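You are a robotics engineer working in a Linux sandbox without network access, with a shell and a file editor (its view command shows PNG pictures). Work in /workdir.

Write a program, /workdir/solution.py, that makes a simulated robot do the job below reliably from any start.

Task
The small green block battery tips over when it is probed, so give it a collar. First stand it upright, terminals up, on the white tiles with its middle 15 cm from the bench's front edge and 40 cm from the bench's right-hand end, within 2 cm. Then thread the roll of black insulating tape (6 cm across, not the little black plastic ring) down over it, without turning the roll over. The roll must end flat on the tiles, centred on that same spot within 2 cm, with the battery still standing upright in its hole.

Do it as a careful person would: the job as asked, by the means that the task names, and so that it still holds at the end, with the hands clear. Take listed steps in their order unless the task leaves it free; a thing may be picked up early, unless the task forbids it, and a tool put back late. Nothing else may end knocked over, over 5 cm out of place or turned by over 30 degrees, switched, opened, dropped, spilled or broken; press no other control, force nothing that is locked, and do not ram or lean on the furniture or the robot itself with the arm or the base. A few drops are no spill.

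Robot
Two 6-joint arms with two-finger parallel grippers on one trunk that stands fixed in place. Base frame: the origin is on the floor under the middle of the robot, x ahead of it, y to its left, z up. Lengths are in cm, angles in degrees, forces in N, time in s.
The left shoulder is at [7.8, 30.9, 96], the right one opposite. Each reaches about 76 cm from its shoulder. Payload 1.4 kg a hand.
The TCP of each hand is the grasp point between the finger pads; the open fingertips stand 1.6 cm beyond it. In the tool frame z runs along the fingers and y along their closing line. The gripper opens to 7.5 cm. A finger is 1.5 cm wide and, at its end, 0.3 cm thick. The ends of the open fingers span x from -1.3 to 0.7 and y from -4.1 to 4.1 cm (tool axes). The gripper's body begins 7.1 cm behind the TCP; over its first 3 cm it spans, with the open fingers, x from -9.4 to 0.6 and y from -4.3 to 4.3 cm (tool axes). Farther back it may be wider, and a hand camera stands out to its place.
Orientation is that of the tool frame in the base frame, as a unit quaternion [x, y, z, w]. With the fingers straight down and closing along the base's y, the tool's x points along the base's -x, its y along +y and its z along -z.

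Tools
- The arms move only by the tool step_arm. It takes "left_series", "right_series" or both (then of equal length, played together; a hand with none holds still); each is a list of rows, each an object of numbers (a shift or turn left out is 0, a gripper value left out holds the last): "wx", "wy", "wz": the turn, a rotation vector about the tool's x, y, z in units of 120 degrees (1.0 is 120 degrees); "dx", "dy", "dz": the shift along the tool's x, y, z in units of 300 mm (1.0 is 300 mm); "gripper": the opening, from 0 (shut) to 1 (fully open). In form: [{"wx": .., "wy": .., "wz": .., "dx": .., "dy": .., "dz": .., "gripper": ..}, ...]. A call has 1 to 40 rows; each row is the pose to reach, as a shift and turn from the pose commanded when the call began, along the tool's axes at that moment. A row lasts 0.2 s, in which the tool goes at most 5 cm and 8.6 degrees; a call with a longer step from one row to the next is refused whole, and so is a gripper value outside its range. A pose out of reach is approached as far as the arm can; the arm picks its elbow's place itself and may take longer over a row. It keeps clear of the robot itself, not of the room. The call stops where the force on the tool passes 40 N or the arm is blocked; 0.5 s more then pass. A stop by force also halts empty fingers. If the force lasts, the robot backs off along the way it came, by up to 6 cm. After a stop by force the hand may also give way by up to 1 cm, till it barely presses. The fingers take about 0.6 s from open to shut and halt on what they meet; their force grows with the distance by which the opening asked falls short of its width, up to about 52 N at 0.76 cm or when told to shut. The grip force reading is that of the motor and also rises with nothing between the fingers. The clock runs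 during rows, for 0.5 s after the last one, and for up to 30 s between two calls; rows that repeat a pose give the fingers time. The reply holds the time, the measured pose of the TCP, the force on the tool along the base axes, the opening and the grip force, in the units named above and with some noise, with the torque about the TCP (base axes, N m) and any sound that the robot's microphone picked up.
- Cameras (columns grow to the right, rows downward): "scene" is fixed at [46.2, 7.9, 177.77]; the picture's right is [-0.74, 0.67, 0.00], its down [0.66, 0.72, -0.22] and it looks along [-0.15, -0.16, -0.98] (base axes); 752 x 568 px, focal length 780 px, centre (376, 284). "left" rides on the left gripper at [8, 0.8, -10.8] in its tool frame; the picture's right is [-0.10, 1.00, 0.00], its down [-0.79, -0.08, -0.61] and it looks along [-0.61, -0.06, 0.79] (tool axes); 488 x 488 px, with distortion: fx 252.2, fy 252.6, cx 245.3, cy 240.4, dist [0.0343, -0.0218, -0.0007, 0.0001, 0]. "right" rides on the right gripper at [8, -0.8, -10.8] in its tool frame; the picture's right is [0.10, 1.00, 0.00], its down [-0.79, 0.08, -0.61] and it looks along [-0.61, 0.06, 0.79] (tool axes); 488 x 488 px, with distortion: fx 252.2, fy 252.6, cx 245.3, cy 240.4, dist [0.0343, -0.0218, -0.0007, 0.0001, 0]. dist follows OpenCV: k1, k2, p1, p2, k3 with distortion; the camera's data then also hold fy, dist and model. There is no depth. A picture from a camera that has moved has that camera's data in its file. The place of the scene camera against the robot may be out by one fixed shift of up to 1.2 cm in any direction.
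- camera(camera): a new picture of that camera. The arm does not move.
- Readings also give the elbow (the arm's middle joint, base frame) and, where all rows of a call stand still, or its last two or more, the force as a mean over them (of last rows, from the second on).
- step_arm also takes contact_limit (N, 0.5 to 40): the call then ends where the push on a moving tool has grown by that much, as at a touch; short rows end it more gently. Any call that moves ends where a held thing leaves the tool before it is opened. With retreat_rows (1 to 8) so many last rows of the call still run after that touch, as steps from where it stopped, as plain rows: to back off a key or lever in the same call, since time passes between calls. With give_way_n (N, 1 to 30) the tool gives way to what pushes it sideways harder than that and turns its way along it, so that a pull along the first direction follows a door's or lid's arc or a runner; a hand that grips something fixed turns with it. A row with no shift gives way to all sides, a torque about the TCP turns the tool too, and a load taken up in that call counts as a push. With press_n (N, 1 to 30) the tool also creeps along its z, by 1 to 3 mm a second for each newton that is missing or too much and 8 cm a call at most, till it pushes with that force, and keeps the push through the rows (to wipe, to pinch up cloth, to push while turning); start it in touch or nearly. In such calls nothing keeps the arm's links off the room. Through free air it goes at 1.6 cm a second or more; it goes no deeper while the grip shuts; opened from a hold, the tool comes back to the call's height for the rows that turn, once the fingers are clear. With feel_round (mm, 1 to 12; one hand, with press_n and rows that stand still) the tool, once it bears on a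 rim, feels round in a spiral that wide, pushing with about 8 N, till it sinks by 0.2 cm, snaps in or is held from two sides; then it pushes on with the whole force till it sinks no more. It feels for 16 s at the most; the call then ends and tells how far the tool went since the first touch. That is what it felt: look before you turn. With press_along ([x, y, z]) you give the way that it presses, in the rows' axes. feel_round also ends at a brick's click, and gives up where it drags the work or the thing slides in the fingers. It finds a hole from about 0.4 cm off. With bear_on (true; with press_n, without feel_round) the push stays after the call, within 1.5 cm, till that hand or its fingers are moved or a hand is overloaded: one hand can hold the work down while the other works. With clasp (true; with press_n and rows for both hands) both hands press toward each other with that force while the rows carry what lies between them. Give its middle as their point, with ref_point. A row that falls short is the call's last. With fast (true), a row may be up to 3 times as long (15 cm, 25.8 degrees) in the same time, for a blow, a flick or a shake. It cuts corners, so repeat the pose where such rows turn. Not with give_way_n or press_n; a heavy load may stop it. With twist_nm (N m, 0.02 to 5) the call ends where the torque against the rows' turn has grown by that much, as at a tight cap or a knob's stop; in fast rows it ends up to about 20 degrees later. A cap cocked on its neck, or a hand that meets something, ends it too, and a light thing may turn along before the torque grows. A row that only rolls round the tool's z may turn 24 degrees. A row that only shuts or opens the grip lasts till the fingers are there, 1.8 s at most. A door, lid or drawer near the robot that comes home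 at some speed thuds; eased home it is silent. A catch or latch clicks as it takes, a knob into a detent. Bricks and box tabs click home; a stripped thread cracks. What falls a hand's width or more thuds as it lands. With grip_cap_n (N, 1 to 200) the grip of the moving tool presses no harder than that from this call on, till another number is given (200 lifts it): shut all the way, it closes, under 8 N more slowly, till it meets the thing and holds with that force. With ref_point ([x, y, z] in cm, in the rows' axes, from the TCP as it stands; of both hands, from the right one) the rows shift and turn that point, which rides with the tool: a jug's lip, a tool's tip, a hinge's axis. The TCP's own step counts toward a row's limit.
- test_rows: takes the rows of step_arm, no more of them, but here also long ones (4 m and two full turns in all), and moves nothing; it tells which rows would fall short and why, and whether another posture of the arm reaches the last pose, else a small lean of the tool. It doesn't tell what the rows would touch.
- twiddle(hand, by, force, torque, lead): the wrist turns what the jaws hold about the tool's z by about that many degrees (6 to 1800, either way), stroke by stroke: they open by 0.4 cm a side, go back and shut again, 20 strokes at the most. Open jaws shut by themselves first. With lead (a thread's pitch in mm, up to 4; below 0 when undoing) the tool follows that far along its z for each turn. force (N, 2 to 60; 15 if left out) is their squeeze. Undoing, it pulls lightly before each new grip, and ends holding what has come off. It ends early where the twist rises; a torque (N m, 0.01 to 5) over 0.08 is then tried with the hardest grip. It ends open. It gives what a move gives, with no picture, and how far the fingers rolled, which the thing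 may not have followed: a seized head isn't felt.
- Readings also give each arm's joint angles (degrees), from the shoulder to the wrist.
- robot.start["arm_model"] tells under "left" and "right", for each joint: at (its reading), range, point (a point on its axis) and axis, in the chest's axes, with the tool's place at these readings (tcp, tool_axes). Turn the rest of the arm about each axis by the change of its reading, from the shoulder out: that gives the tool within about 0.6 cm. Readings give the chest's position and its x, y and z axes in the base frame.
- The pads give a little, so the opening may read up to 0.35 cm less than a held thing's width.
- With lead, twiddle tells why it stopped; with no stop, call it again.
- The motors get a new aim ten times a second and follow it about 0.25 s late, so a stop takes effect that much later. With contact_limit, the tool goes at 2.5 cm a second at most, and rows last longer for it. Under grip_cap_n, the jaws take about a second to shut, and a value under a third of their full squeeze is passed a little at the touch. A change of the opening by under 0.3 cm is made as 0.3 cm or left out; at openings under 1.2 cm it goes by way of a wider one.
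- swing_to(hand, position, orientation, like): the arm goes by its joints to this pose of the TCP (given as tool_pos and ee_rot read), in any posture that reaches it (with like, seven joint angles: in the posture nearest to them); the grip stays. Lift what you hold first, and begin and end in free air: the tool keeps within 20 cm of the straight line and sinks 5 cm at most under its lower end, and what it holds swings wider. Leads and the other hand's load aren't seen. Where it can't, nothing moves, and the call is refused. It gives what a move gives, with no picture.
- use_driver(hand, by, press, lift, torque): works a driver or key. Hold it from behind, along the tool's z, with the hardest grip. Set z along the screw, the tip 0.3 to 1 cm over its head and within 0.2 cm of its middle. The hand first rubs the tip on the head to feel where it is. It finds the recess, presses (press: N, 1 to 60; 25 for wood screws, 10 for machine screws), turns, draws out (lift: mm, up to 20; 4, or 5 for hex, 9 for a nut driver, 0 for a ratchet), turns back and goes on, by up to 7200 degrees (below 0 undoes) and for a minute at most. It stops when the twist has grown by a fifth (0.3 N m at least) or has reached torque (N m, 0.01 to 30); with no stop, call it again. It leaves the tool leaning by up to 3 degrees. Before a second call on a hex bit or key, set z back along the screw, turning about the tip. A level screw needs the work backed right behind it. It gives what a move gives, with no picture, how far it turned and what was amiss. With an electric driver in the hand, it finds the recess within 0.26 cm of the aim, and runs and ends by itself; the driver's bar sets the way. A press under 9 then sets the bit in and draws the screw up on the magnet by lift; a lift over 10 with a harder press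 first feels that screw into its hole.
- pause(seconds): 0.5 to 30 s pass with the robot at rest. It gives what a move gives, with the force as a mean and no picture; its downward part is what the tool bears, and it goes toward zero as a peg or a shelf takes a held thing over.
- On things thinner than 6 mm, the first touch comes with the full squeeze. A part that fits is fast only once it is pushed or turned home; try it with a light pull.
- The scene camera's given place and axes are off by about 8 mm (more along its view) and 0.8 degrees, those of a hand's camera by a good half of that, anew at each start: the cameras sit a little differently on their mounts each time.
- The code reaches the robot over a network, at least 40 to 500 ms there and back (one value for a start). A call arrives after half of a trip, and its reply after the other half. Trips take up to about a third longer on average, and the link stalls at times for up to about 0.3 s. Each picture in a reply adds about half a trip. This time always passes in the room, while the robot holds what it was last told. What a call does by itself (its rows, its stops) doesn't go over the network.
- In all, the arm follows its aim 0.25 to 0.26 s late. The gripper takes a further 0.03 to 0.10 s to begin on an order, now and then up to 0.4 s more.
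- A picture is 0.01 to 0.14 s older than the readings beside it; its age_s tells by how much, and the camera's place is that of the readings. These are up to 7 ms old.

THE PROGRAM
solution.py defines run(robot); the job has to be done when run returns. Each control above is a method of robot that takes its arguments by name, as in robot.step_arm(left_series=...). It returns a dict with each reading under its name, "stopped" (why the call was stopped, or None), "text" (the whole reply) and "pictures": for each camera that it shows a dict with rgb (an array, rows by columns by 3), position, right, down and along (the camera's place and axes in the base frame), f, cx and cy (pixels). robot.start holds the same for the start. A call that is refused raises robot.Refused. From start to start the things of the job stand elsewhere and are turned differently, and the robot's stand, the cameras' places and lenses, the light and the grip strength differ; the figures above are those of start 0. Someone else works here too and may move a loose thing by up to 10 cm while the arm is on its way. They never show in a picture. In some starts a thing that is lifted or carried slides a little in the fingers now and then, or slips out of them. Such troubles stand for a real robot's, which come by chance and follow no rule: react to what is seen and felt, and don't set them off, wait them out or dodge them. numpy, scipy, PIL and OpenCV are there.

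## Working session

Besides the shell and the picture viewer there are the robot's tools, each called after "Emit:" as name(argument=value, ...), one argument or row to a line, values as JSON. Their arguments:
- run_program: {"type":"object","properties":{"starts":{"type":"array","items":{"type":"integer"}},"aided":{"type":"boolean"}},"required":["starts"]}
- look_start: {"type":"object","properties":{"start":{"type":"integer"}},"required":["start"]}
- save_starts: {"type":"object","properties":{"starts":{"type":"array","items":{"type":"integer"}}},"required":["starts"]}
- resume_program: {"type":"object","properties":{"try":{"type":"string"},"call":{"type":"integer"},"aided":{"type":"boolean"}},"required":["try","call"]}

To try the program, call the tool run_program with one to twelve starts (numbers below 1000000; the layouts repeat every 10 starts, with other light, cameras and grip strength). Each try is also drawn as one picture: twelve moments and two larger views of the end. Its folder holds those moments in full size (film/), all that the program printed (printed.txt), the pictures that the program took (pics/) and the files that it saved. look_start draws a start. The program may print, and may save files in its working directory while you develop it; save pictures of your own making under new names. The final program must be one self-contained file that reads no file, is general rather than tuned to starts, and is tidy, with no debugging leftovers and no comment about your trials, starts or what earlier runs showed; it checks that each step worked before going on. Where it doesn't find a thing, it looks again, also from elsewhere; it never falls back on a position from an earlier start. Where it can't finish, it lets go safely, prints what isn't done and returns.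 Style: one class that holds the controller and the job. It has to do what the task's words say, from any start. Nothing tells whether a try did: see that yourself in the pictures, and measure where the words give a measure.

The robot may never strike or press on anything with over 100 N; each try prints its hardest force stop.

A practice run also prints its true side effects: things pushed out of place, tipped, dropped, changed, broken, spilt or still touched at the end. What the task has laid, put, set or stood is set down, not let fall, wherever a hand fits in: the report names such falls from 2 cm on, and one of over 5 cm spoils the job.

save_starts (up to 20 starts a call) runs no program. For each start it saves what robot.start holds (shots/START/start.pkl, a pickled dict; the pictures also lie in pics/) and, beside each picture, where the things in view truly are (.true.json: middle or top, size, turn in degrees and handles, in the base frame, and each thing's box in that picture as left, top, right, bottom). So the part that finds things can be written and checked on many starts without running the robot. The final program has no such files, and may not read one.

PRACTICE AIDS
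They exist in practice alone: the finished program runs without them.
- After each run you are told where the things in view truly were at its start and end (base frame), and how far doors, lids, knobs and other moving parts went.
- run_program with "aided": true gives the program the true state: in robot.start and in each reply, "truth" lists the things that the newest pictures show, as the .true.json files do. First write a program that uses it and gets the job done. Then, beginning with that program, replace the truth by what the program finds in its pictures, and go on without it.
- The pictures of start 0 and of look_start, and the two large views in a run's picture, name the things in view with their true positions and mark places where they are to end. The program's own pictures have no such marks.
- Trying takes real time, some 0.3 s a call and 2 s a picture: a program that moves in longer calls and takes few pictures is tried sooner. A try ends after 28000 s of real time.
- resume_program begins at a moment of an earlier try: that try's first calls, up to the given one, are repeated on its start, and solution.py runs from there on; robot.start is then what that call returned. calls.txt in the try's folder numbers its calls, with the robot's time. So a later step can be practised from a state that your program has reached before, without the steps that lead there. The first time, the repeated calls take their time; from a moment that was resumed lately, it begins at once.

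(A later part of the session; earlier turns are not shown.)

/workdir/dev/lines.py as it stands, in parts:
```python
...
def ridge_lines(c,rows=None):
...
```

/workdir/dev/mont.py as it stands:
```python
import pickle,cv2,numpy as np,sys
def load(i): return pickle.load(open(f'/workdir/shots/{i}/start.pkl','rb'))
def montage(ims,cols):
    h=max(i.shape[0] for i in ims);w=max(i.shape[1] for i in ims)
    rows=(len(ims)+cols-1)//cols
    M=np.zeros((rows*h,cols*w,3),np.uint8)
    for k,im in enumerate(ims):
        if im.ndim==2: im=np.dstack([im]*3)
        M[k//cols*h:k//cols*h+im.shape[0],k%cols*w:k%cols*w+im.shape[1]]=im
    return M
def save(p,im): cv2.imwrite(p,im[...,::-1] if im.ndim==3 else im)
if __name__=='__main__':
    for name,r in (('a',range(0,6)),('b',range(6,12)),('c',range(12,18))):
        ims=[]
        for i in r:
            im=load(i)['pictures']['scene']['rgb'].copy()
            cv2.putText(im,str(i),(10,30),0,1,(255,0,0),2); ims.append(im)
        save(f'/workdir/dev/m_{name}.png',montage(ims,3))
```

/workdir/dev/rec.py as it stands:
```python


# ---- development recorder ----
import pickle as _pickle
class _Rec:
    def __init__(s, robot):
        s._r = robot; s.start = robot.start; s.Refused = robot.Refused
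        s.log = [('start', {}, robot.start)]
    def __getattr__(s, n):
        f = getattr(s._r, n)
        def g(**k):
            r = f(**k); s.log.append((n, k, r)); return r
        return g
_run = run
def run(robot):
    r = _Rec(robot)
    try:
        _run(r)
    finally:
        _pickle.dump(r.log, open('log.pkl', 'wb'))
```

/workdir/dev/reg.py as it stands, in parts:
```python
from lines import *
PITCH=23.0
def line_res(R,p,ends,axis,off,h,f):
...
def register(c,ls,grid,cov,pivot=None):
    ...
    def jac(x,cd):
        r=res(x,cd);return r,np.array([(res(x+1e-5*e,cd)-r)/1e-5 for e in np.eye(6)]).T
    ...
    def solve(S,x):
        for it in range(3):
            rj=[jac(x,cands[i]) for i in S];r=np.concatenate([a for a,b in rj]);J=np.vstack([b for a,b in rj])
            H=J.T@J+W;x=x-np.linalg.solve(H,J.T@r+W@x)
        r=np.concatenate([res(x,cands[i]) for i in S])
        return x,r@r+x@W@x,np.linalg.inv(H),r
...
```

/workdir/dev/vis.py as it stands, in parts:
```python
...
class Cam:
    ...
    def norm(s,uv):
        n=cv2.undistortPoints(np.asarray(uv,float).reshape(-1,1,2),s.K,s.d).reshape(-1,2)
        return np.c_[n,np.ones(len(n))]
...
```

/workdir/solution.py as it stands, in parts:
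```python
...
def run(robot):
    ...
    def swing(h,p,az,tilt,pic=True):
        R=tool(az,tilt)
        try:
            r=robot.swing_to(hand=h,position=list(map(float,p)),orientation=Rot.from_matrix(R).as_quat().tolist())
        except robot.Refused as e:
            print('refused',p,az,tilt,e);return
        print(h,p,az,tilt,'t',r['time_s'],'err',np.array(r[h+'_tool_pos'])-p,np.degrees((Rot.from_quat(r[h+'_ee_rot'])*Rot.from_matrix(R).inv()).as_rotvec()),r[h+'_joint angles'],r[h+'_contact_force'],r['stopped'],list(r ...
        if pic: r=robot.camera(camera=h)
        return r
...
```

View /workdir/dev/m_a.png

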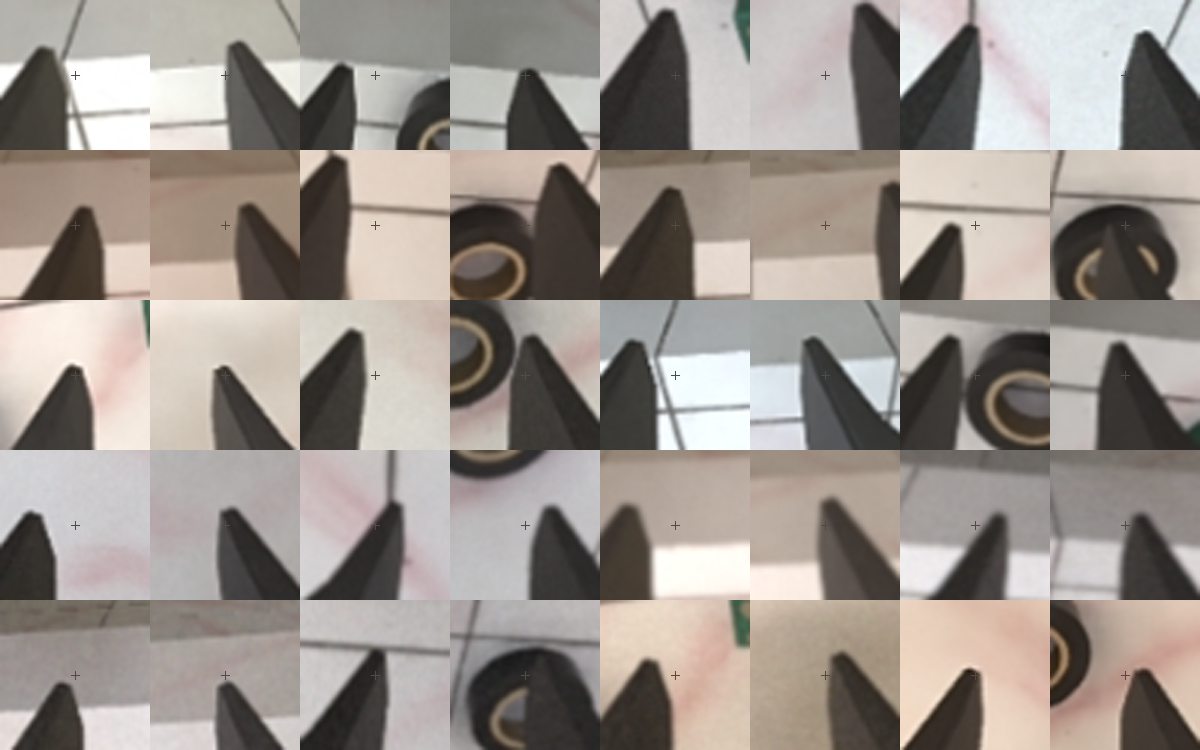

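View /workdir/runs/003_start0/film.png

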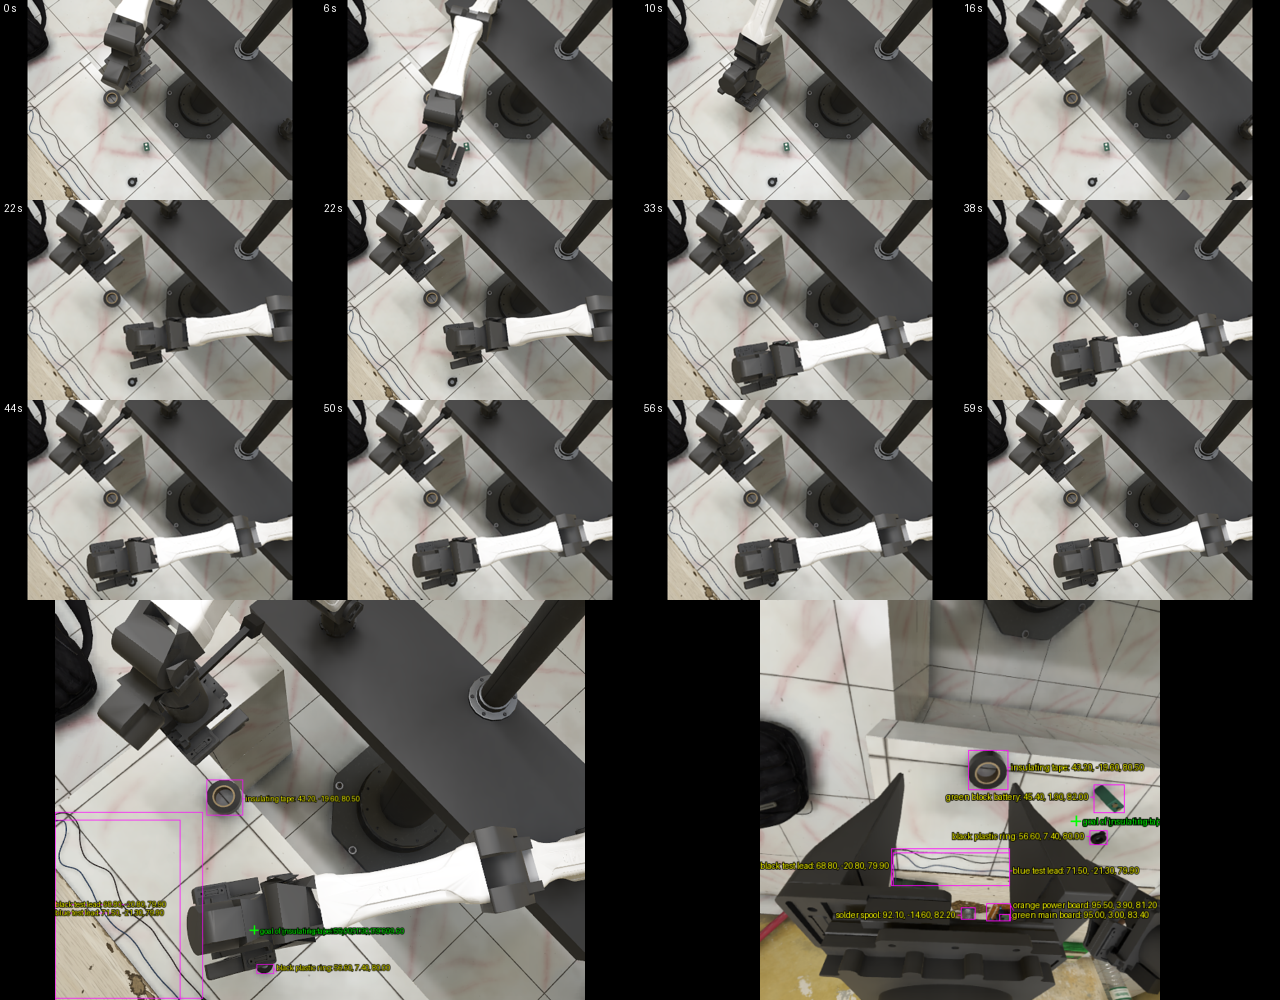

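```bash
cd /workdir/dev
cat > p1.py <<'E'
"""Stand the block battery on its spot on the bench and lower the roll of tape over it.

The arms' own readings are some degrees off, so every picture is first matched to
the joints between the bench's tiles. That gives the true place of the camera, and
of the hand that carries it. Battery and roll are then measured by fitting their
outlines, on the bench and in the hand. Lengths are in cm, poses are 4 x 4 matrices.
"""
import itertools
from types import SimpleNamespace

import cv2
import numpy as np
from scipy.spatial.transform import Rotation

SPOT_FROM_FRONT = 15.0
SPOT_FROM_END = 40.0
TILE = 23.0

BATTERY_HALF = np.array([1.32, 0.87, 2.27])    # the green body; z points to the terminals
BATTERY_ROUNDING = 0.2
TERMINAL_HEIGHT = 0.3
ROLL_RADIUS = 3.1
ROLL_HALF_HEIGHT = 0.95
CORE_RADIUS = 2.07
HOLE_RADIUS = 1.75

HANDS = ("left", "right")
FULL_OPENING = 7.5
FINGERTIPS = np.array([[0.5, -3.85, 1.6], [0.5, 3.85, 1.6]])    # as the hand's camera sees them
UP = np.array([0.0, 0.0, 1.0])


# ---------------------------------------------------------------- geometry

def turn(vector):
    return cv2.Rodrigues(np.asarray(vector, float))[0]


def turn_between(start, end):
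    """Rotation vector, in base axes, that takes one pose's axes to another's."""
    return Rotation.from_matrix(end[:3, :3] @ start[:3, :3].T).as_rotvec()


def make_pose(axes, place):
    pose = np.eye(4)
    pose[:3, :3] = axes
    pose[:3, 3] = place
    return pose


def square_up(columns):
    return Rotation.from_matrix(np.array(columns, float).T).as_matrix()


def shifted(pose, shift):
    return make_pose(pose[:3, :3], pose[:3, 3] + shift)


def nudged(pose, change):
    """The pose turned about its origin by change[:3] and shifted by change[3:]."""
    return make_pose(turn(change[:3]) @ pose[:3, :3], pose[:3, 3] + change[3:])


def difference(start, end):
    return np.r_[turn_between(start, end), end[:3, 3] - start[:3, 3]]


def placed(pose, points):
    return points @ pose[:3, :3].T + pose[:3, 3]


def yawed(degrees):
    return turn(UP * np.radians(degrees))


def bearing(vector):
    return np.degrees(np.arctan2(vector[1], vector[0]))


def tilt(axis):
    return np.degrees(np.arccos(np.clip(axis[2], -1, 1)))


def tool_pose(place, heading, lean):
    """Fingers closing level, pointing down and leaning towards the heading."""
    axes = yawed(heading) @ turn([0, -np.radians(lean), 0]) @ np.diag([-1.0, 1.0, -1.0])
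    return make_pose(axes, place)


def spread(degrees, lengths):
    """Standard deviations of a pose as a six-vector, from angles and lengths."""
    return np.r_[np.radians(np.broadcast_to(degrees, 3)), np.broadcast_to(lengths, 3)]


def circle(radius, height, count=48):
    angles = np.linspace(0, 2 * np.pi, count, endpoint=False)
    return np.c_[radius * np.cos(angles), radius * np.sin(angles), np.full(count, height)]


def rounded_box(half, rounding):
    octant = np.array([d for d in itertools.product((0, 1, 2), repeat=3) if max(d) == 2], float)
    corner = half - rounding + rounding * octant / np.linalg.norm(octant, axis=1)[:, None]
    return np.vstack([corner * signs for signs in itertools.product((-1, 1), repeat=3)])


# ---------------------------------------------------------------- pictures

def make_view(picture):
    """A picture with the tiles' white scaled to 1, its lens and its stated pose."""
    rgb = picture["rgb"].astype(np.float32)
    paleness = rgb.min(axis=2)
    white = np.median(rgb[paleness >= np.percentile(paleness, 80)], axis=0)
    lens = np.array([[picture["f"], 0, picture["cx"]],
                     [0, picture.get("fy", picture["f"]), picture["cy"]], [0, 0, 1]], float)
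    axes = square_up([picture["right"], picture["down"], picture["along"]])
    stated = make_pose(axes, picture["position"])
    return SimpleNamespace(image=rgb / white, lens=lens, stated=stated, pose=stated,
                           dist=np.array(picture.get("dist", np.zeros(5)), float))


def project(view, points):
    local = (points - view.pose[:3, 3]) @ view.pose[:3, :3]
    depth = np.maximum(local[..., 2], 1e-2)
    x, y = local[..., 0] / depth, local[..., 1] / depth
    k1, k2, p1, p2, k3 = view.dist
    r2 = np.minimum(x * x + y * y, 2.5)
    scale = 1 + r2 * (k1 + r2 * (k2 + r2 * k3))
    bent = np.stack([x * scale + 2 * p1 * x * y + p2 * (r2 + 2 * x * x),
                     y * scale + 2 * p2 * x * y + p1 * (r2 + 2 * y * y)], axis=-1)
    return bent * view.lens.diagonal()[:2] + view.lens[:2, 2]


def sight_lines(view, pixels):
    """Directions through these pixels in the camera's axes, with depth 1."""
    flat = cv2.undistortPoints(np.array(pixels, float).reshape(-1, 1, 2), view.lens, view.dist)
    return np.c_[flat[:, 0], np.ones(len(flat))]


def on_level(camera, sights, height):
    """Where a camera's sight lines meet a level plane (very far off if they rise)."""
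    rays = sights @ camera[:3, :3].T
    return camera[:3, 3] + rays * ((height - camera[2, 3]) / np.minimum(rays[:, 2:], -1e-3))


def sample(image, pixels):
    """The image at a two-dimensional array of pixels; black outside the picture."""
    pixels = np.clip(pixels, -10, 5000).astype(np.float32)
    return cv2.remap(image, pixels[..., 0], pixels[..., 1], cv2.INTER_LINEAR)


def is_green(colour):
    red, green, blue = np.moveaxis(colour, -1, 0)
    return (green > 1.25 * red + 0.02) & (green > 1.03 * blue)


def is_tan(colour):
    red, green, blue = np.moveaxis(colour, -1, 0)
    return (red > 1.18 * blue + 0.02) & (green > 1.06 * blue) & (red > green)


def is_black(colour):
    return (colour.max(axis=-1) < 0.48) & (np.ptp(colour, axis=-1) < 0.08)


def is_pale(colour):
    return colour.min(axis=-1) > 0.5


def ridge_points(view):
    """Middles and normals of thin dark lines on a pale ground, to a fraction of a pixel."""
    red = view.image[..., 0]
    best = None
    for scale in (1.2, 2.2):
        dy, dx = np.gradient(cv2.GaussianBlur(np.log(red + 0.05), (0, 0), scale))
        dxy, dxx = np.gradient(dx)
        dyy = np.gradient(dy, axis=0)
        bend = (dxx + dyy) / 2 + np.hypot((dxx - dyy) / 2, dxy)
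        angle = np.arctan2(2 * dxy, dxx - dyy) / 2
        offset = -(dx * np.cos(angle) + dy * np.sin(angle)) / np.maximum(bend, 1e-6)
        found = np.stack([bend * (scale ** 2 + 1), np.cos(angle), np.sin(angle), offset])
        best = found if best is None else np.where(found[0] > 1.15 * best[0], found, best)
    strength, nx, ny, offset = best
    rows, columns = np.nonzero((strength > 0.03) & (abs(offset) * np.maximum(abs(nx), abs(ny)) < 0.55))
    normals = np.c_[nx[rows, columns], ny[rows, columns]]
    points = np.c_[columns, rows] + offset[rows, columns][:, None] * normals
    ground = cv2.GaussianBlur(red, (0, 0), 1)
    limit = np.array(red.shape[::-1]) - 1
    sides = np.array([ground[tuple(np.clip(np.rint(points + step * normals).astype(int), 0, limit).T[::-1])]
                      for step in (-7, 7)])
    keep = ((sides.min(axis=0) > 0.5) & (np.ptp(sides, axis=0) < 0.15 * sides.max(axis=0))
            & (points > 5).all(axis=1) & (points < limit - 5).all(axis=1))
    return points[keep], normals[keep], strength[rows, columns][keep]


def straight_lines(view):
    """The straight dark lines of a picture, longest first, each with its ends' sight lines."""
    pixels, normals, strengths = ridge_points(view)
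    if len(pixels) < 30:
        return []
    focal = view.lens[0, 0]
    points = sight_lines(view, pixels)[:, :2] * focal
    free = np.ones(len(points), bool)
    tried = ~free
    lines = []
    for seed in np.random.default_rng(0).permutation(len(points)):
        if tried[seed]:
            continue
        middle, normal = points[seed], normals[seed]
        along = np.array([-normal[1], normal[0]])
        for reach, width in ((12, 1.5), (30, 1.0), (70, 0.8), (200, 0.7), (900, 0.6), (900, 0.6)):
            members = np.nonzero(free & (abs((points - middle) @ normal) < width)
                                 & (abs((points - middle) @ along) < reach) & (abs(normals @ normal) > 0.97))[0]
            if len(members) < 8:
                break
            middle = points[members].mean(axis=0)
            normal, along = np.linalg.eigh(np.cov(points[members].T))[1].T
        tried[members] = True
        members = members[np.argsort(points[members] @ along)]
        runs = np.split(members, np.nonzero(np.diff(points[members] @ along) > 4)[0] + 1)
        runs = [run for run in runs if len(run) > 8 and np.ptp(points[run] @ along) > 14]
        length = sum(np.ptp(points[run] @ along) for run in runs)
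        if length < 35:
            continue
        members = np.concatenate(runs)
        middle = points[members].mean(axis=0)
        variances, axes = np.linalg.eigh(np.cov(points[members].T))
        if variances[0] < 0.2 ** 2:
            stations = (points[members] - middle) @ axes[:, 1]
            ends = (middle + np.outer([stations.min(), stations.max()], axes[:, 1])) / focal
            lines.append(SimpleNamespace(ends=np.c_[ends, [1, 1]], length=length,
                                         strength=np.median(strengths[members])))
            free[members] = False
    return sorted(lines, key=lambda line: -line.length)


def squaring_turn(view):
    """The small turn of the camera that lays most of its lines along the room's axes."""
    if len(view.lines) < 4:
        return np.zeros(3)
    planes = np.array([np.cross(*line.ends) for line in view.lines]) @ view.pose[:3, :3].T
    planes /= np.linalg.norm(planes, axis=1)[:, None]
    lengths = np.array([line.length for line in view.lines])
    best_score, best = -np.inf, None
    for trio in itertools.combinations(range(min(len(planes), 10)), 3):
        weights, change = np.isin(range(len(planes)), trio) * lengths, np.zeros(3)
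        for step in range(5):
            turned = planes @ turn(change).T
            axes = np.eye(3)[abs(turned).argmin(axis=1)]
            misses = (turned * axes).sum(axis=1)
            if step >= 2:
                weights = lengths * np.exp(-(misses * lengths / 0.8) ** 2)
            slopes = np.cross(turned, axes) * weights[:, None]
            change -= np.linalg.solve(slopes.T @ slopes + 9 * np.eye(3), slopes.T @ (misses * weights) + 9 * change)
        score = (weights / np.sqrt(lengths)).sum() - (np.linalg.norm(change) / 0.04) ** 2
        if score > best_score:
            best_score, best = score, change
    return best


def level_lines(view, height):
    """Lines that would run along x or y on this level: (line, the axis across it, its ends)."""
    for line in view.lines:
        ends = on_level(view.pose, line.ends, height)
        ends = ends[np.argsort(np.linalg.norm(ends - view.pose[:3, 3], axis=1))]
        run = abs(ends[1] - ends[0])[:2]
        if run.min() < 0.35 * run.max() and np.linalg.norm(ends[1] - view.pose[:3, 3]) < 300:
            yield line, int(run.argmin()), ends


def fingertip_pixels(views, mount):
    """The tips of the open fingers, from what stays dark in all of a hand camera's pictures."""
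    brightest = np.max([view.image[..., 0] for view in views], axis=0)
    camera = SimpleNamespace(lens=views[0].lens, dist=views[0].dist, pose=mount)
    steps = np.arange(-36, 36, 0.25)
    tips = []
    for expected in project(camera, FINGERTIPS):
        pixels = expected + np.stack(np.meshgrid(steps, steps), axis=-1)
        patch = sample(brightest, pixels)
        dark = patch < (np.percentile(patch, 5) + np.percentile(patch, 70)) / 2
        _, labels, stats, _ = cv2.connectedComponentsWithStats(
            cv2.morphologyEx(dark.astype(np.uint8), cv2.MORPH_OPEN, np.ones((9, 9), np.uint8)))
        if len(stats) < 2:
            return None
        finger = 1 + stats[1:, cv2.CC_STAT_AREA].argmax()
        top = stats[finger, cv2.CC_STAT_TOP]
        tips.append(pixels[top:top + 8][labels[top:top + 8] == finger].mean(axis=0))
    return np.array(tips)


# ---------------------------------------------------------------- fitting outlines

# A thing is a list of convex parts: their points, the colour inside the outline,
# and the sign of the step in brightness on the way out.
BATTERY = [(rounded_box(BATTERY_HALF, BATTERY_ROUNDING), is_green, 1)]
ROLL = [(np.vstack([circle(ROLL_RADIUS, -ROLL_HALF_HEIGHT), circle(ROLL_RADIUS, ROLL_HALF_HEIGHT)]), is_black, 1),
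        (circle(CORE_RADIUS, ROLL_HALF_HEIGHT), is_tan, -1)]


def outline(view, points):
    """Points along a convex part's outline, their pixels and the outward normals there."""
    pixels = project(view, points)
    hull = cv2.convexHull(pixels.astype(np.float32), returnPoints=False).ravel()
    following = np.roll(hull, -1)
    sides = pixels[following] - pixels[hull]
    lengths = np.linalg.norm(sides, axis=1) + 1e-9
    walked = np.cumsum(lengths)
    stations = np.linspace(0, walked[-1], int(np.clip(walked[-1] / 2, 24, 200)), endpoint=False)
    side = np.searchsorted(walked, stations, side="right")
    left_over = ((walked[side] - stations) / lengths[side])[:, None]
    rim = left_over * points[hull[side]] + (1 - left_over) * points[following[side]]
    return rim, project(view, rim), sides[side] @ [[0, -1], [1, 0]] / lengths[side][:, None]


def edge_offsets(view, pixels, normals, reach, is_inside, sign):
    """How far along each normal the part's edge lies in the picture (NaN if none is seen)."""
    steps = np.arange(-reach - 2, reach + 2.1, 0.5)
    colours = sample(view.image, pixels[:, None] + steps[:, None] * normals[:, None])
    inner, outer = colours[:, :-8], colours[:, 8:]
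    slope = sign * (colours[:, 5:-3, 0] - colours[:, 3:-5, 0])
    if sign > 0:
        fitting = is_inside(inner) & (outer[..., 0] > inner[..., 0] + 0.22) & ~is_inside(outer)
    else:
        fitting = is_inside(colours[:, 2:-6]) & is_black(outer) & (slope > 0.04)
    before, peak, after = slope[:, :-2], slope[:, 1:-1], slope[:, 2:]
    steps = steps[5:-5]
    merit = np.where(fitting[:, 1:-1] & (peak >= before) & (peak > after), peak / (1 + (steps / reach) ** 2), 0)
    best = np.arange(len(merit)), merit.argmax(axis=1)
    bend = np.maximum(2 * peak[best] - before[best] - after[best], 1e-6)
    return np.where(merit[best] > 0, steps[best[1]] + 0.25 * (after[best] - before[best]) / bend, np.nan)


def fit(thing, views, guess, doubt, reaches=(10, 6, 4, 3, 2, 2)):
    """Move a thing's pose from the guess, known to within the doubt, onto its edges in the views.

    The result tells which share of the outline lies on edges (support) and which
    share has bare tiles just inside it or the battery's green just outside (conflict).
    """
    pose = guess
    stiffness = np.diag(doubt ** -2.0)
    for reach in reaches:
        normal_matrix, pull = stiffness.copy(), stiffness @ -difference(guess, pose)
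        on_edge, wrong = [], []
        for view, (points, is_inside, sign) in itertools.product(views, thing):
            rim, pixels, normals = outline(view, placed(pose, points))
            offsets = edge_offsets(view, pixels, normals, reach, is_inside, sign)
            on_edge.append(abs(offsets) < 0.8)
            if sign > 0:
                inner, outer = sample(view.image, pixels + np.multiply.outer([-2.5, 2.5], normals))
                wrong.append(is_pale(inner) & ~is_tan(inner) | is_green(outer) & (is_inside is is_green))
            by_shift = np.stack([((project(view, rim + 0.01 * axis) - pixels) * normals).sum(axis=1) / 0.01
                                 for axis in np.eye(3)], axis=1)
            slopes = np.c_[np.cross(rim - pose[:3, 3], by_shift), by_shift]
            weights = np.nan_to_num(1 / (1 + (offsets / (0.25 * reach)) ** 2))
            normal_matrix += slopes.T @ (slopes * weights[:, None])
            pull += slopes.T @ (weights * np.nan_to_num(offsets))
        pose = nudged(pose, np.linalg.solve(normal_matrix, pull))
    support, conflict = np.concatenate(on_edge).mean(), np.concatenate(wrong).mean()
    return SimpleNamespace(pose=pose, support=support, conflict=conflict, merit=support - 2 * conflict,
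                           doubt=np.sqrt(np.linalg.inv(normal_matrix).diagonal()))
E
cat > t4.py <<'E'
import pickle,time,sys
import p1
from p1 import *
import reg,vis
from mont import *
np.set_printoptions(precision=3,suppress=True,linewidth=220)
L=pickle.load(open('/workdir/runs/003_start0/log.pkl','rb'))
V={}
for i,(n,k,r) in enumerate(L):
    for h,p in r['pictures'].items():
        if i in (2,4,6,8,12,14,16,21,25,27,33,35,38):
            c=vis.Cam(p);ls,_=reg.ridge_lines(c)
            x,C,S,rr,(R,pp)=reg.register(c,ls,(43.1,-35.7,79.6),np.diag([.04]*3+[1.]*3)**2)
            v=make_view(p);t=time.time();v.lines=straight_lines(v);t1=time.time();w=squaring_turn(v)
            print(i,len(v.lines),np.degrees(w-x[:3]),round(t1-t,2),round(time.time()-t1,2))
            v.pose=make_pose(R,pp);v.rgb=p['rgb'];V[i]=v
pickle.dump(V,open('V.pkl','wb'))
E
python3 t4.py
cat > ov.py <<'E'
from p1 import *
from mont import *
def overlay(v,things,size=110,zoom=4,centre=None):
    c=project(v,things[0][1][:3,3]) if centre is None else centre
    o=np.round(c-size/2)
    px=o+np.stack(np.meshgrid(np.arange(size*zoom),np.arange(size*zoom)),-1)/zoom
    im=np.clip(sample(v.image,px)*215,0,255).astype(np.uint8).copy()
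    for th,pose in things:
        for pts,ins,sg in th:
            rim,uv,n=outline(v,placed(pose,pts));off=edge_offsets(v,uv,n,2,ins,sg)
            for q,f in zip((uv-o)*zoom,off): cv2.circle(im,(int(round(q[0])),int(round(q[1]))),1,(255,255,0) if abs(f)<.8 else (255,0,0),-1)
    return im
E
cat > t5.py <<'E'
from ov import *
from scipy.optimize import minimize
np.set_printoptions(precision=3,suppress=True,linewidth=220)
V=pickle.load(open('V.pkl','rb'))
ims=[]
for i in (4,8,14,16,25,27,33,35,38):
    f=fit(BATTERY,[V[i]],make_pose(yawed(59),[45.4,1.9,79.6+2.27]),spread([.3,.3,30],[2,2,.03]))
    g=fit(BATTERY,[V[i]],f.pose,spread([.3,.3,30],[2,2,2]))
    print(i,'bat',f.pose[:3,3],round(bearing(f.pose[:3,0]),1),round(f.support,2),round(f.conflict,2),'free',g.pose[:3,3])
    if i in(8,27,33,35):ims.append(overlay(V[i],[(BATTERY,f.pose)]))
for i in (2,4,6,14,16,21,33,35):
    f=fit(ROLL,[V[i]],make_pose(yawed(0),[43.2,-19.6,79.6+.95]),spread([.3,.3,1],[2,2,.03]))
    g=fit(ROLL,[V[i]],f.pose,spread([10,10,1],[2,2,2]))
    print(i,'roll',f.pose[:3,3],round(f.support,2),round(f.conflict,2),'free',g.pose[:3,3],np.degrees(g.pose[:2,2]))
    if i in(4,14,16,35):ims.append(overlay(V[i],[(ROLL,f.pose)]))
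save('m_a.png',montage(ims,4))
E
python3 t5.py
```

```text
2 16 [-0.114  0.026 -0.043] 0.19 0.04
4 12 [0.036 0.017 0.033] 0.19 0.04
6 15 [0.123 0.07  0.059] 0.17 0.04
8 8 [-0.015 -0.079  0.003] 0.19 0.02
12 7 [0.07  0.103 0.115] 0.13 0.01
14 9 [ 0.102 -0.076  0.064] 0.15 0.03
16 7 [0.035 0.03  0.031] 0.12 0.01
21 7 [ 0.052 -0.034  0.047] 0.17 0.01
25 15 [0.021 0.059 0.007] 0.16 0.04
27 12 [ 0.038 -0.049  0.046] 0.18 0.04
33 5 [ 0.289 -0.108  0.087] 0.13 0.0
35 6 [ 0.035 -0.038  0.015] 0.14 0.01
38 9 [-0.025  0.02  -0.014] 0.14 0.03
4 bat [45.154  2.    81.867] 62.5 0.67 0.0 free [45.425  2.583 81.04 ]
8 bat [45.21   1.958 81.865] 59.2 0.58 0.12 free [45.443  3.096 80.486]
14 bat [45.213  2.007 81.861] 59.0 0.87 0.0 free [45.449  2.489 81.543]
16 bat [45.219  2.126 81.862] 60.3 0.9 0.0 free [45.415  2.506 81.677]
25 bat [45.221  1.981 81.867] 60.4 0.66 0.0 free [45.471  1.44  81.28 ]
27 bat [45.225  1.989 81.866] 58.8 0.62 0.03 free [45.333  1.703 81.419]
33 bat [45.247  1.948 81.847] 59.0 0.83 0.0 free [45.367  1.861 81.622]
35 bat [45.249  1.933 81.845] 59.0 0.8 0.0 free [45.35   1.865 81.682]
38 bat [45.206  1.957 81.864] 59.7 0.71 0.01 free [45.195  1.652 81.58 ]
2 roll [ 43.211 -19.372  80.55 ] 0.03 0.66 free [ 44.228 -16.481  77.695] [ 0.52  -0.384]
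4 roll [ 43.025 -19.364  80.527] 0.86 0.07 free [ 43.113 -19.339  80.169] [ 0.881 -0.184]
6 roll [ 43.026 -19.336  80.52 ] 0.93 0.0 free [ 43.089 -19.175  80.248] [0.575 0.388]
14 roll [ 43.075 -19.337  80.488] 0.9 0.01 free [ 43.117 -19.323  80.42 ] [0.484 0.332]
16 roll [ 43.083 -19.353  80.5  ] 0.89 0.0 free [ 43.105 -19.347  80.475] [0.364 0.08 ]
21 roll [ 43.039 -19.354  80.504] 0.73 0.02 free [ 43.177 -19.3    80.239] [0.41 0.04]
33 roll [ 43.034 -19.401  80.52 ] 0.94 0.0 free [ 43.126 -19.782  80.298] [0.304 0.095]
35 roll [ 43.044 -19.414  80.515] 0.95 0.0 free [ 43.122 -19.751  80.354] [0.164 0.055]
```

View /workdir/dev/m_a.png

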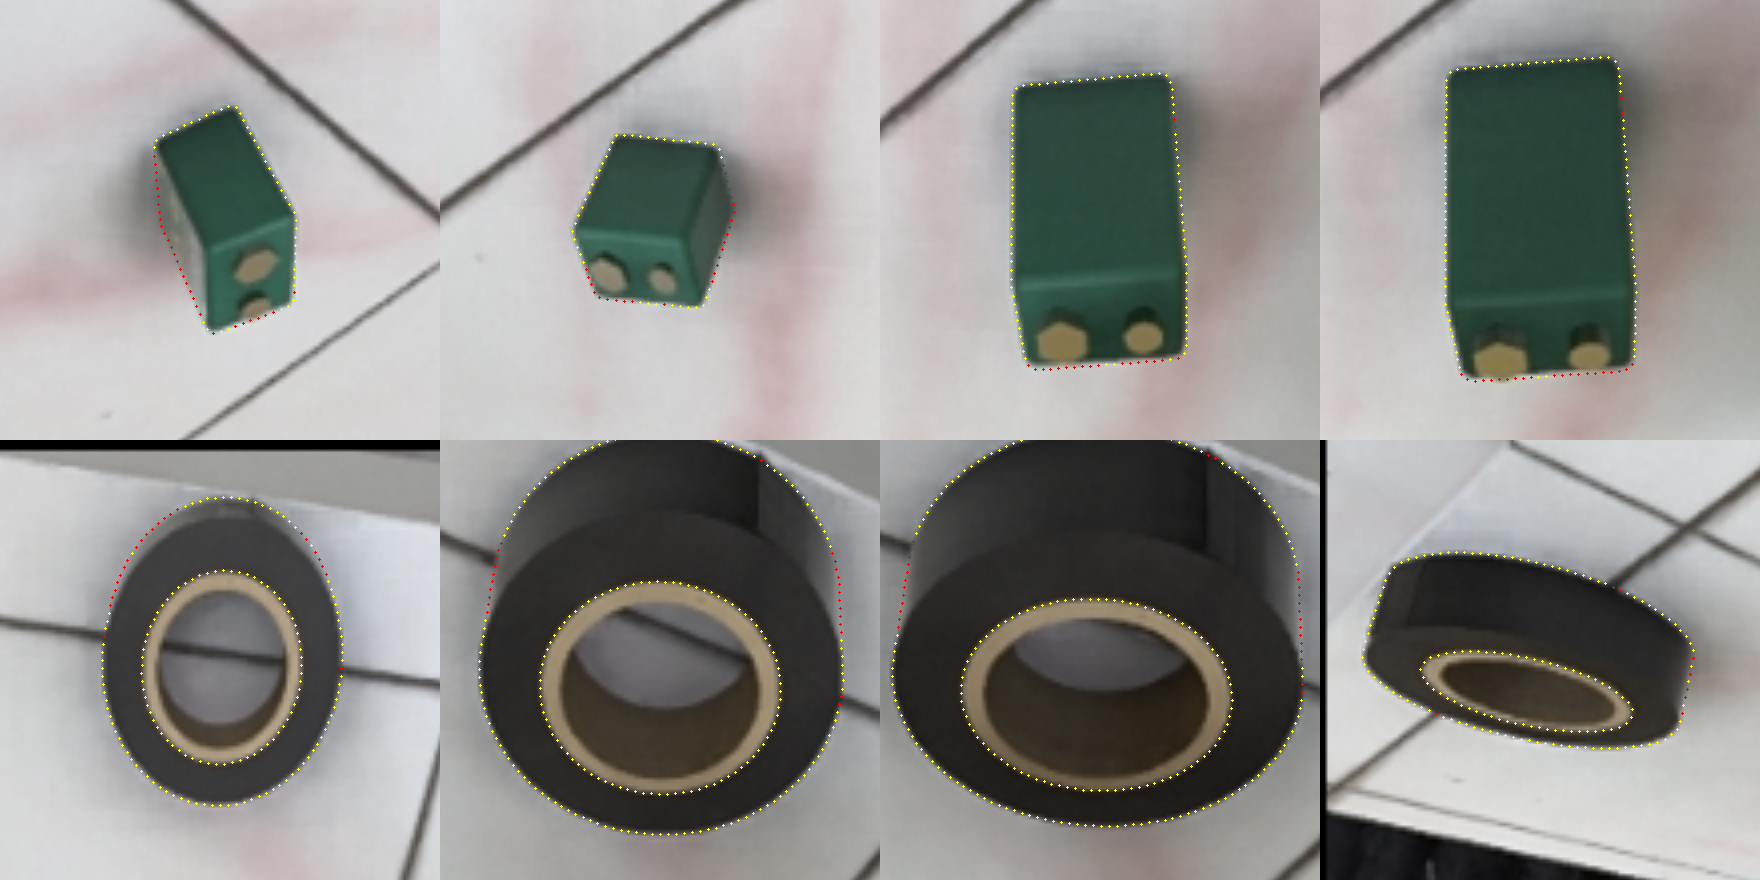

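Emit:
save_starts(
  starts=[20,21,22,23,24,25,26,27,28,29,30,31,32,33,34,35,36,37,38,39],
)

```text
shots/20: start.pkl, pics/000_scene.true.json, pics/000_right.true.json, pics/000_left.true.json
shots/21: start.pkl, pics/000_scene.true.json, pics/000_right.true.json, pics/000_left.true.json
shots/22: start.pkl, pics/000_scene.true.json, pics/000_right.true.json, pics/000_left.true.json
shots/23: start.pkl, pics/000_scene.true.json, pics/000_right.true.json, pics/000_left.true.json
shots/24: start.pkl, pics/000_scene.true.json, pics/000_right.true.json, pics/000_left.true.json
shots/25: start.pkl, pics/000_scene.true.json, pics/000_right.true.json, pics/000_left.true.json
shots/26: start.pkl, pics/000_scene.true.json, pics/000_right.true.json, pics/000_left.true.json
shots/27: start.pkl, pics/000_scene.true.json, pics/000_right.true.json, pics/000_left.true.json
shots/28: start.pkl, pics/000_scene.true.json, pics/000_right.true.json, pics/000_left.true.json
shots/29: start.pkl, pics/000_scene.true.json, pics/000_right.true.json, pics/000_left.true.json
shots/30: start.pkl, pics/000_scene.true.json, pics/000_right.true.json, pics/000_left.true.json
shots/31: start.pkl, pics/000_scene.true.json, pics/000_right.true.json, pics/000_left.true.json
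shots/32: start.pkl, pics/000_scene.true.json, pics/000_right.true.json, pics/000_left.true.json
shots/33: start.pkl, pics/000_scene.true.json, pics/000_right.true.json, pics/000_left.true.json
shots/34: start.pkl, pics/000_scene.true.json, pics/000_right.true.json, pics/000_left.true.json
shots/35: start.pkl, pics/000_scene.true.json, pics/000_right.true.json, pics/000_left.true.json
shots/36: start.pkl, pics/000_scene.true.json, pics/000_right.true.json, pics/000_left.true.json
shots/37: start.pkl, pics/000_scene.true.json, pics/000_right.true.json, pics/000_left.true.json
shots/38: start.pkl, pics/000_scene.true.json, pics/000_right.true.json, pics/000_left.true.json
shots/39: start.pkl, pics/000_scene.true.json, pics/000_right.true.json, pics/000_left.true.json
```

```bash
cd /workdir/dev; cat > t6.py <<'E'
from ov import *
import p1,json,reg,vis
np.set_printoptions(precision=3,suppress=True,linewidth=220)
BX=[83.8,78.8,73.8,83.8,83.8,78.8,78.8,78.8,73.8,78.8];BY=[35.5,30.5,25.5,35.5,25.5,25.5,30.5,35.5,30.5,35.5]
rows=[];tips=[]
for i in range(40):
    st=load(i);o=np.array([BX[i%10]-83.8,BY[i%10]-35.5,0]);grid=(43.1+o[0],-35.7+o[1],79.6)
    p=st['pictures']['scene'];c=vis.Cam(p);ls,_=reg.ridge_lines(c)
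    x,C,S,rr,(R,pp)=reg.register(c,ls,grid,np.diag([.012]*3+[1.]*3)**2)
    v=make_view(p);v.pose=make_pose(R,pp)
    T={t['name']:t for t in json.load(open(f'../shots/{i}/pics/000_scene.true.json'))['things']}
    if len(S)>=5:
      for n,th,hz in (('green block battery',BATTERY,2.25),('insulating tape',ROLL,.95)):
        if n in T:
            t=T[n];f=fit(th,[v],make_pose(yawed(t['yaw']),[*t['centre'][:2],79.6+hz]),spread([.3,.3,30],[2,2,.03]))
            if f.support>.6: rows.append([*(np.array(t['centre'])-o)[:2],*(f.pose[:3,3]-o)[:2],i%10,hz])
    for h in HANDS:
        v=make_view(st['pictures'][h]);Tt=make_pose(Rotation.from_quat(st[h+'_ee_rot']).as_matrix(),st[h+'_tool_pos'])
        M=np.linalg.inv(Tt)@v.stated;M[:3,3]=[8,.8 if h=='left' else -.8,-10.8]
        px=fingertip_pixels([v],M)
        d=sight_lines(v,px)@M[:3,:3].T
        P=M[:3,3]+d*((1.6-M[2,3])/d[:,2:])
        tips.append([*P.mean(0)[:2],*(P[1]-P[0])[:2]])
r=np.array(rows)
for a in (0,1):
    k=np.polyfit(r[:,2+a],r[:,a],1);print(len(r),'pitch',23*k[0],'grid',np.polyval(k,(43.1,-35.7)[a]),'res',np.std(np.polyval(k,r[:,2+a])-r[:,a]))
t=np.array(tips);g=abs(t[:,2])<.15
print(g.sum(),len(t),t[g].mean(0),t[g].std(0),np.median(t,0));print(t[~g])
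E
python3 t6.py
```

```text
39 pitch 23.180399836007943 grid 43.2817254954642 res 0.011047996549530594
39 pitch 23.19288706823075 grid -36.08268469375245 res 0.009521895813272473
71 80 [ 0.588  0.019 -0.01   7.987] [0.35  0.273 0.052 0.371] [ 0.674 -0.012 -0.008  7.895]
[[ 1.266 -0.318 -2.437  8.389]
 [ 1.217  0.316 -1.995  6.304]
 [ 0.196 -0.301  0.508  7.718]
 [ 1.43  -1.107  1.031  6.024]
 [ 0.784  0.32  -0.305  6.247]
 [ 1.316  0.098 -1.966  8.335]
 [ 1.478 -0.309 -2.023  8.348]
 [ 1.374 -0.734  2.38   6.602]
 [ 1.172 -1.163  1.006  6.668]]
```

```bash
cd /workdir/dev; sed -i 's/^PITCH=23.0/PITCH=23.2/' reg.py; sed -i 's/(43.1,-35.7,79.6)/(43.28,-36.08,79.6)/' t4.py; sed -i 's/^TILE = 23.0/TILE = 23.2/; s/\[\[0.5, -3.85, 1.6\], \[0.5, 3.85, 1.6\]\]/[[0.6, -3.95, 1.6], [0.6, 3.95, 1.6]]/' p1.py; python3 t4.py >/dev/null; cat > t7.py <<'E'
from ov import *
from scipy.optimize import least_squares
np.set_printoptions(precision=3,suppress=True,linewidth=220)
V=pickle.load(open('V.pkl','rb'))
def bundle(views,make,x0,pose0):
    # x: dims..., bias ; per-view shift
    n=len(x0);x=np.r_[x0,np.zeros(3),np.zeros(3*len(views))]
    def P(x,k): return nudged(pose0,np.r_[0,0,x[n],x[n+1]+x[n+3+3*k],x[n+2]+x[n+4+3*k],x[n+5+3*k]])
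    for it in range(4):
        E=[]
        for k,v in enumerate(views):
            for j,(pts,ins,sg) in enumerate(make(x)):
                rim,uv,nn=outline(v,placed(P(x,k),pts));off=edge_offsets(v,uv,nn,3,ins,sg);g=~np.isnan(off)
                E.append((k,j,(uv+off[:,None]*nn)[g],nn[g],sg))
        def res(x):
            r=[];m=make(x)
            for k,j,q,nn,sg in E:
                uv=project(views[k],placed(P(x,k),m[j][0]))
                r.append((q*nn).sum(1)-(nn@uv.T).max(1)+sg*x[n-1])
            return np.r_[np.concatenate(r),x[n+3:]/0.03,x[n]]
        s=least_squares(res,x,loss='cauchy',f_scale=.3,diff_step=None);x=s.x
    print(x[:n],P(x*np.r_[np.ones(n+3),np.zeros(len(x)-n-3)],0)[:3,3],np.median(abs(s.fun)),np.sqrt(np.diag(np.linalg.inv(s.jac.T@s.jac)))[:n]*.3)
bundle([V[i] for i in (4,8,12,14,16,21,25,27,33,35,38)],lambda x:[(rounded_box(x[:3],x[3])+[0,0,x[2]],is_green,1)],[1.32,.87,2.25,.2,0.1],make_pose(yawed(59),[45.4,1.9,79.6]))
bundle([V[i] for i in (4,6,14,16,21,33,35)],lambda x:[(np.vstack([circle(x[0],0),circle(x[0],x[1])]),is_black,1),(circle(x[2],x[1]),is_tan,-1)],[3.1,1.9,2.07,0.1],make_pose(yawed(0),[43.2,-19.6,79.6]))
E
python3 t7.py
```

```text
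[1.331 0.864 2.27  0.171 0.399] [45.396  1.919 79.6  ] 0.13382618821773917 [0.005 0.006 0.006 0.013 0.075]
[3.108 1.902 2.029 0.192] [ 43.196 -19.597  79.6  ] 0.1254510151587711 [0.005 0.005 0.004 0.035]
```

```bash
cd /workdir/dev; for g in 1.6 2.2; do sed "s/slope = sign \* (colours\[:, 5:-3, 0\] - colours\[:, 3:-5, 0\])/slope = sign * (colours[:, 5:-3, 0]**$g - colours[:, 3:-5, 0]**$g)/; s/(slope > 0.04)/(slope > 0.02)/" p1.py > /tmp/p1.py; cp ov.py t7.py mont.py V.pkl /tmp/; (cd /tmp; python3 t7.py); done
```

```text
[1.33  0.865 2.268 0.178 0.196] [45.393  1.92  79.6  ] 0.134197726043638 [0.004 0.006 0.006 0.013 0.074]
[3.11  1.904 2.031 0.043] [ 43.195 -19.595  79.6  ] 0.092729174503684 [0.005 0.005 0.004 0.035]
[1.329 0.866 2.271 0.186 0.062] [45.392  1.92  79.6  ] 0.09472058988549747 [0.004 0.005 0.005 0.011 0.067]
[ 3.109  1.905  2.028 -0.044] [ 43.197 -19.595  79.6  ] 0.10656014598168895 [0.005 0.005 0.004 0.036]
```

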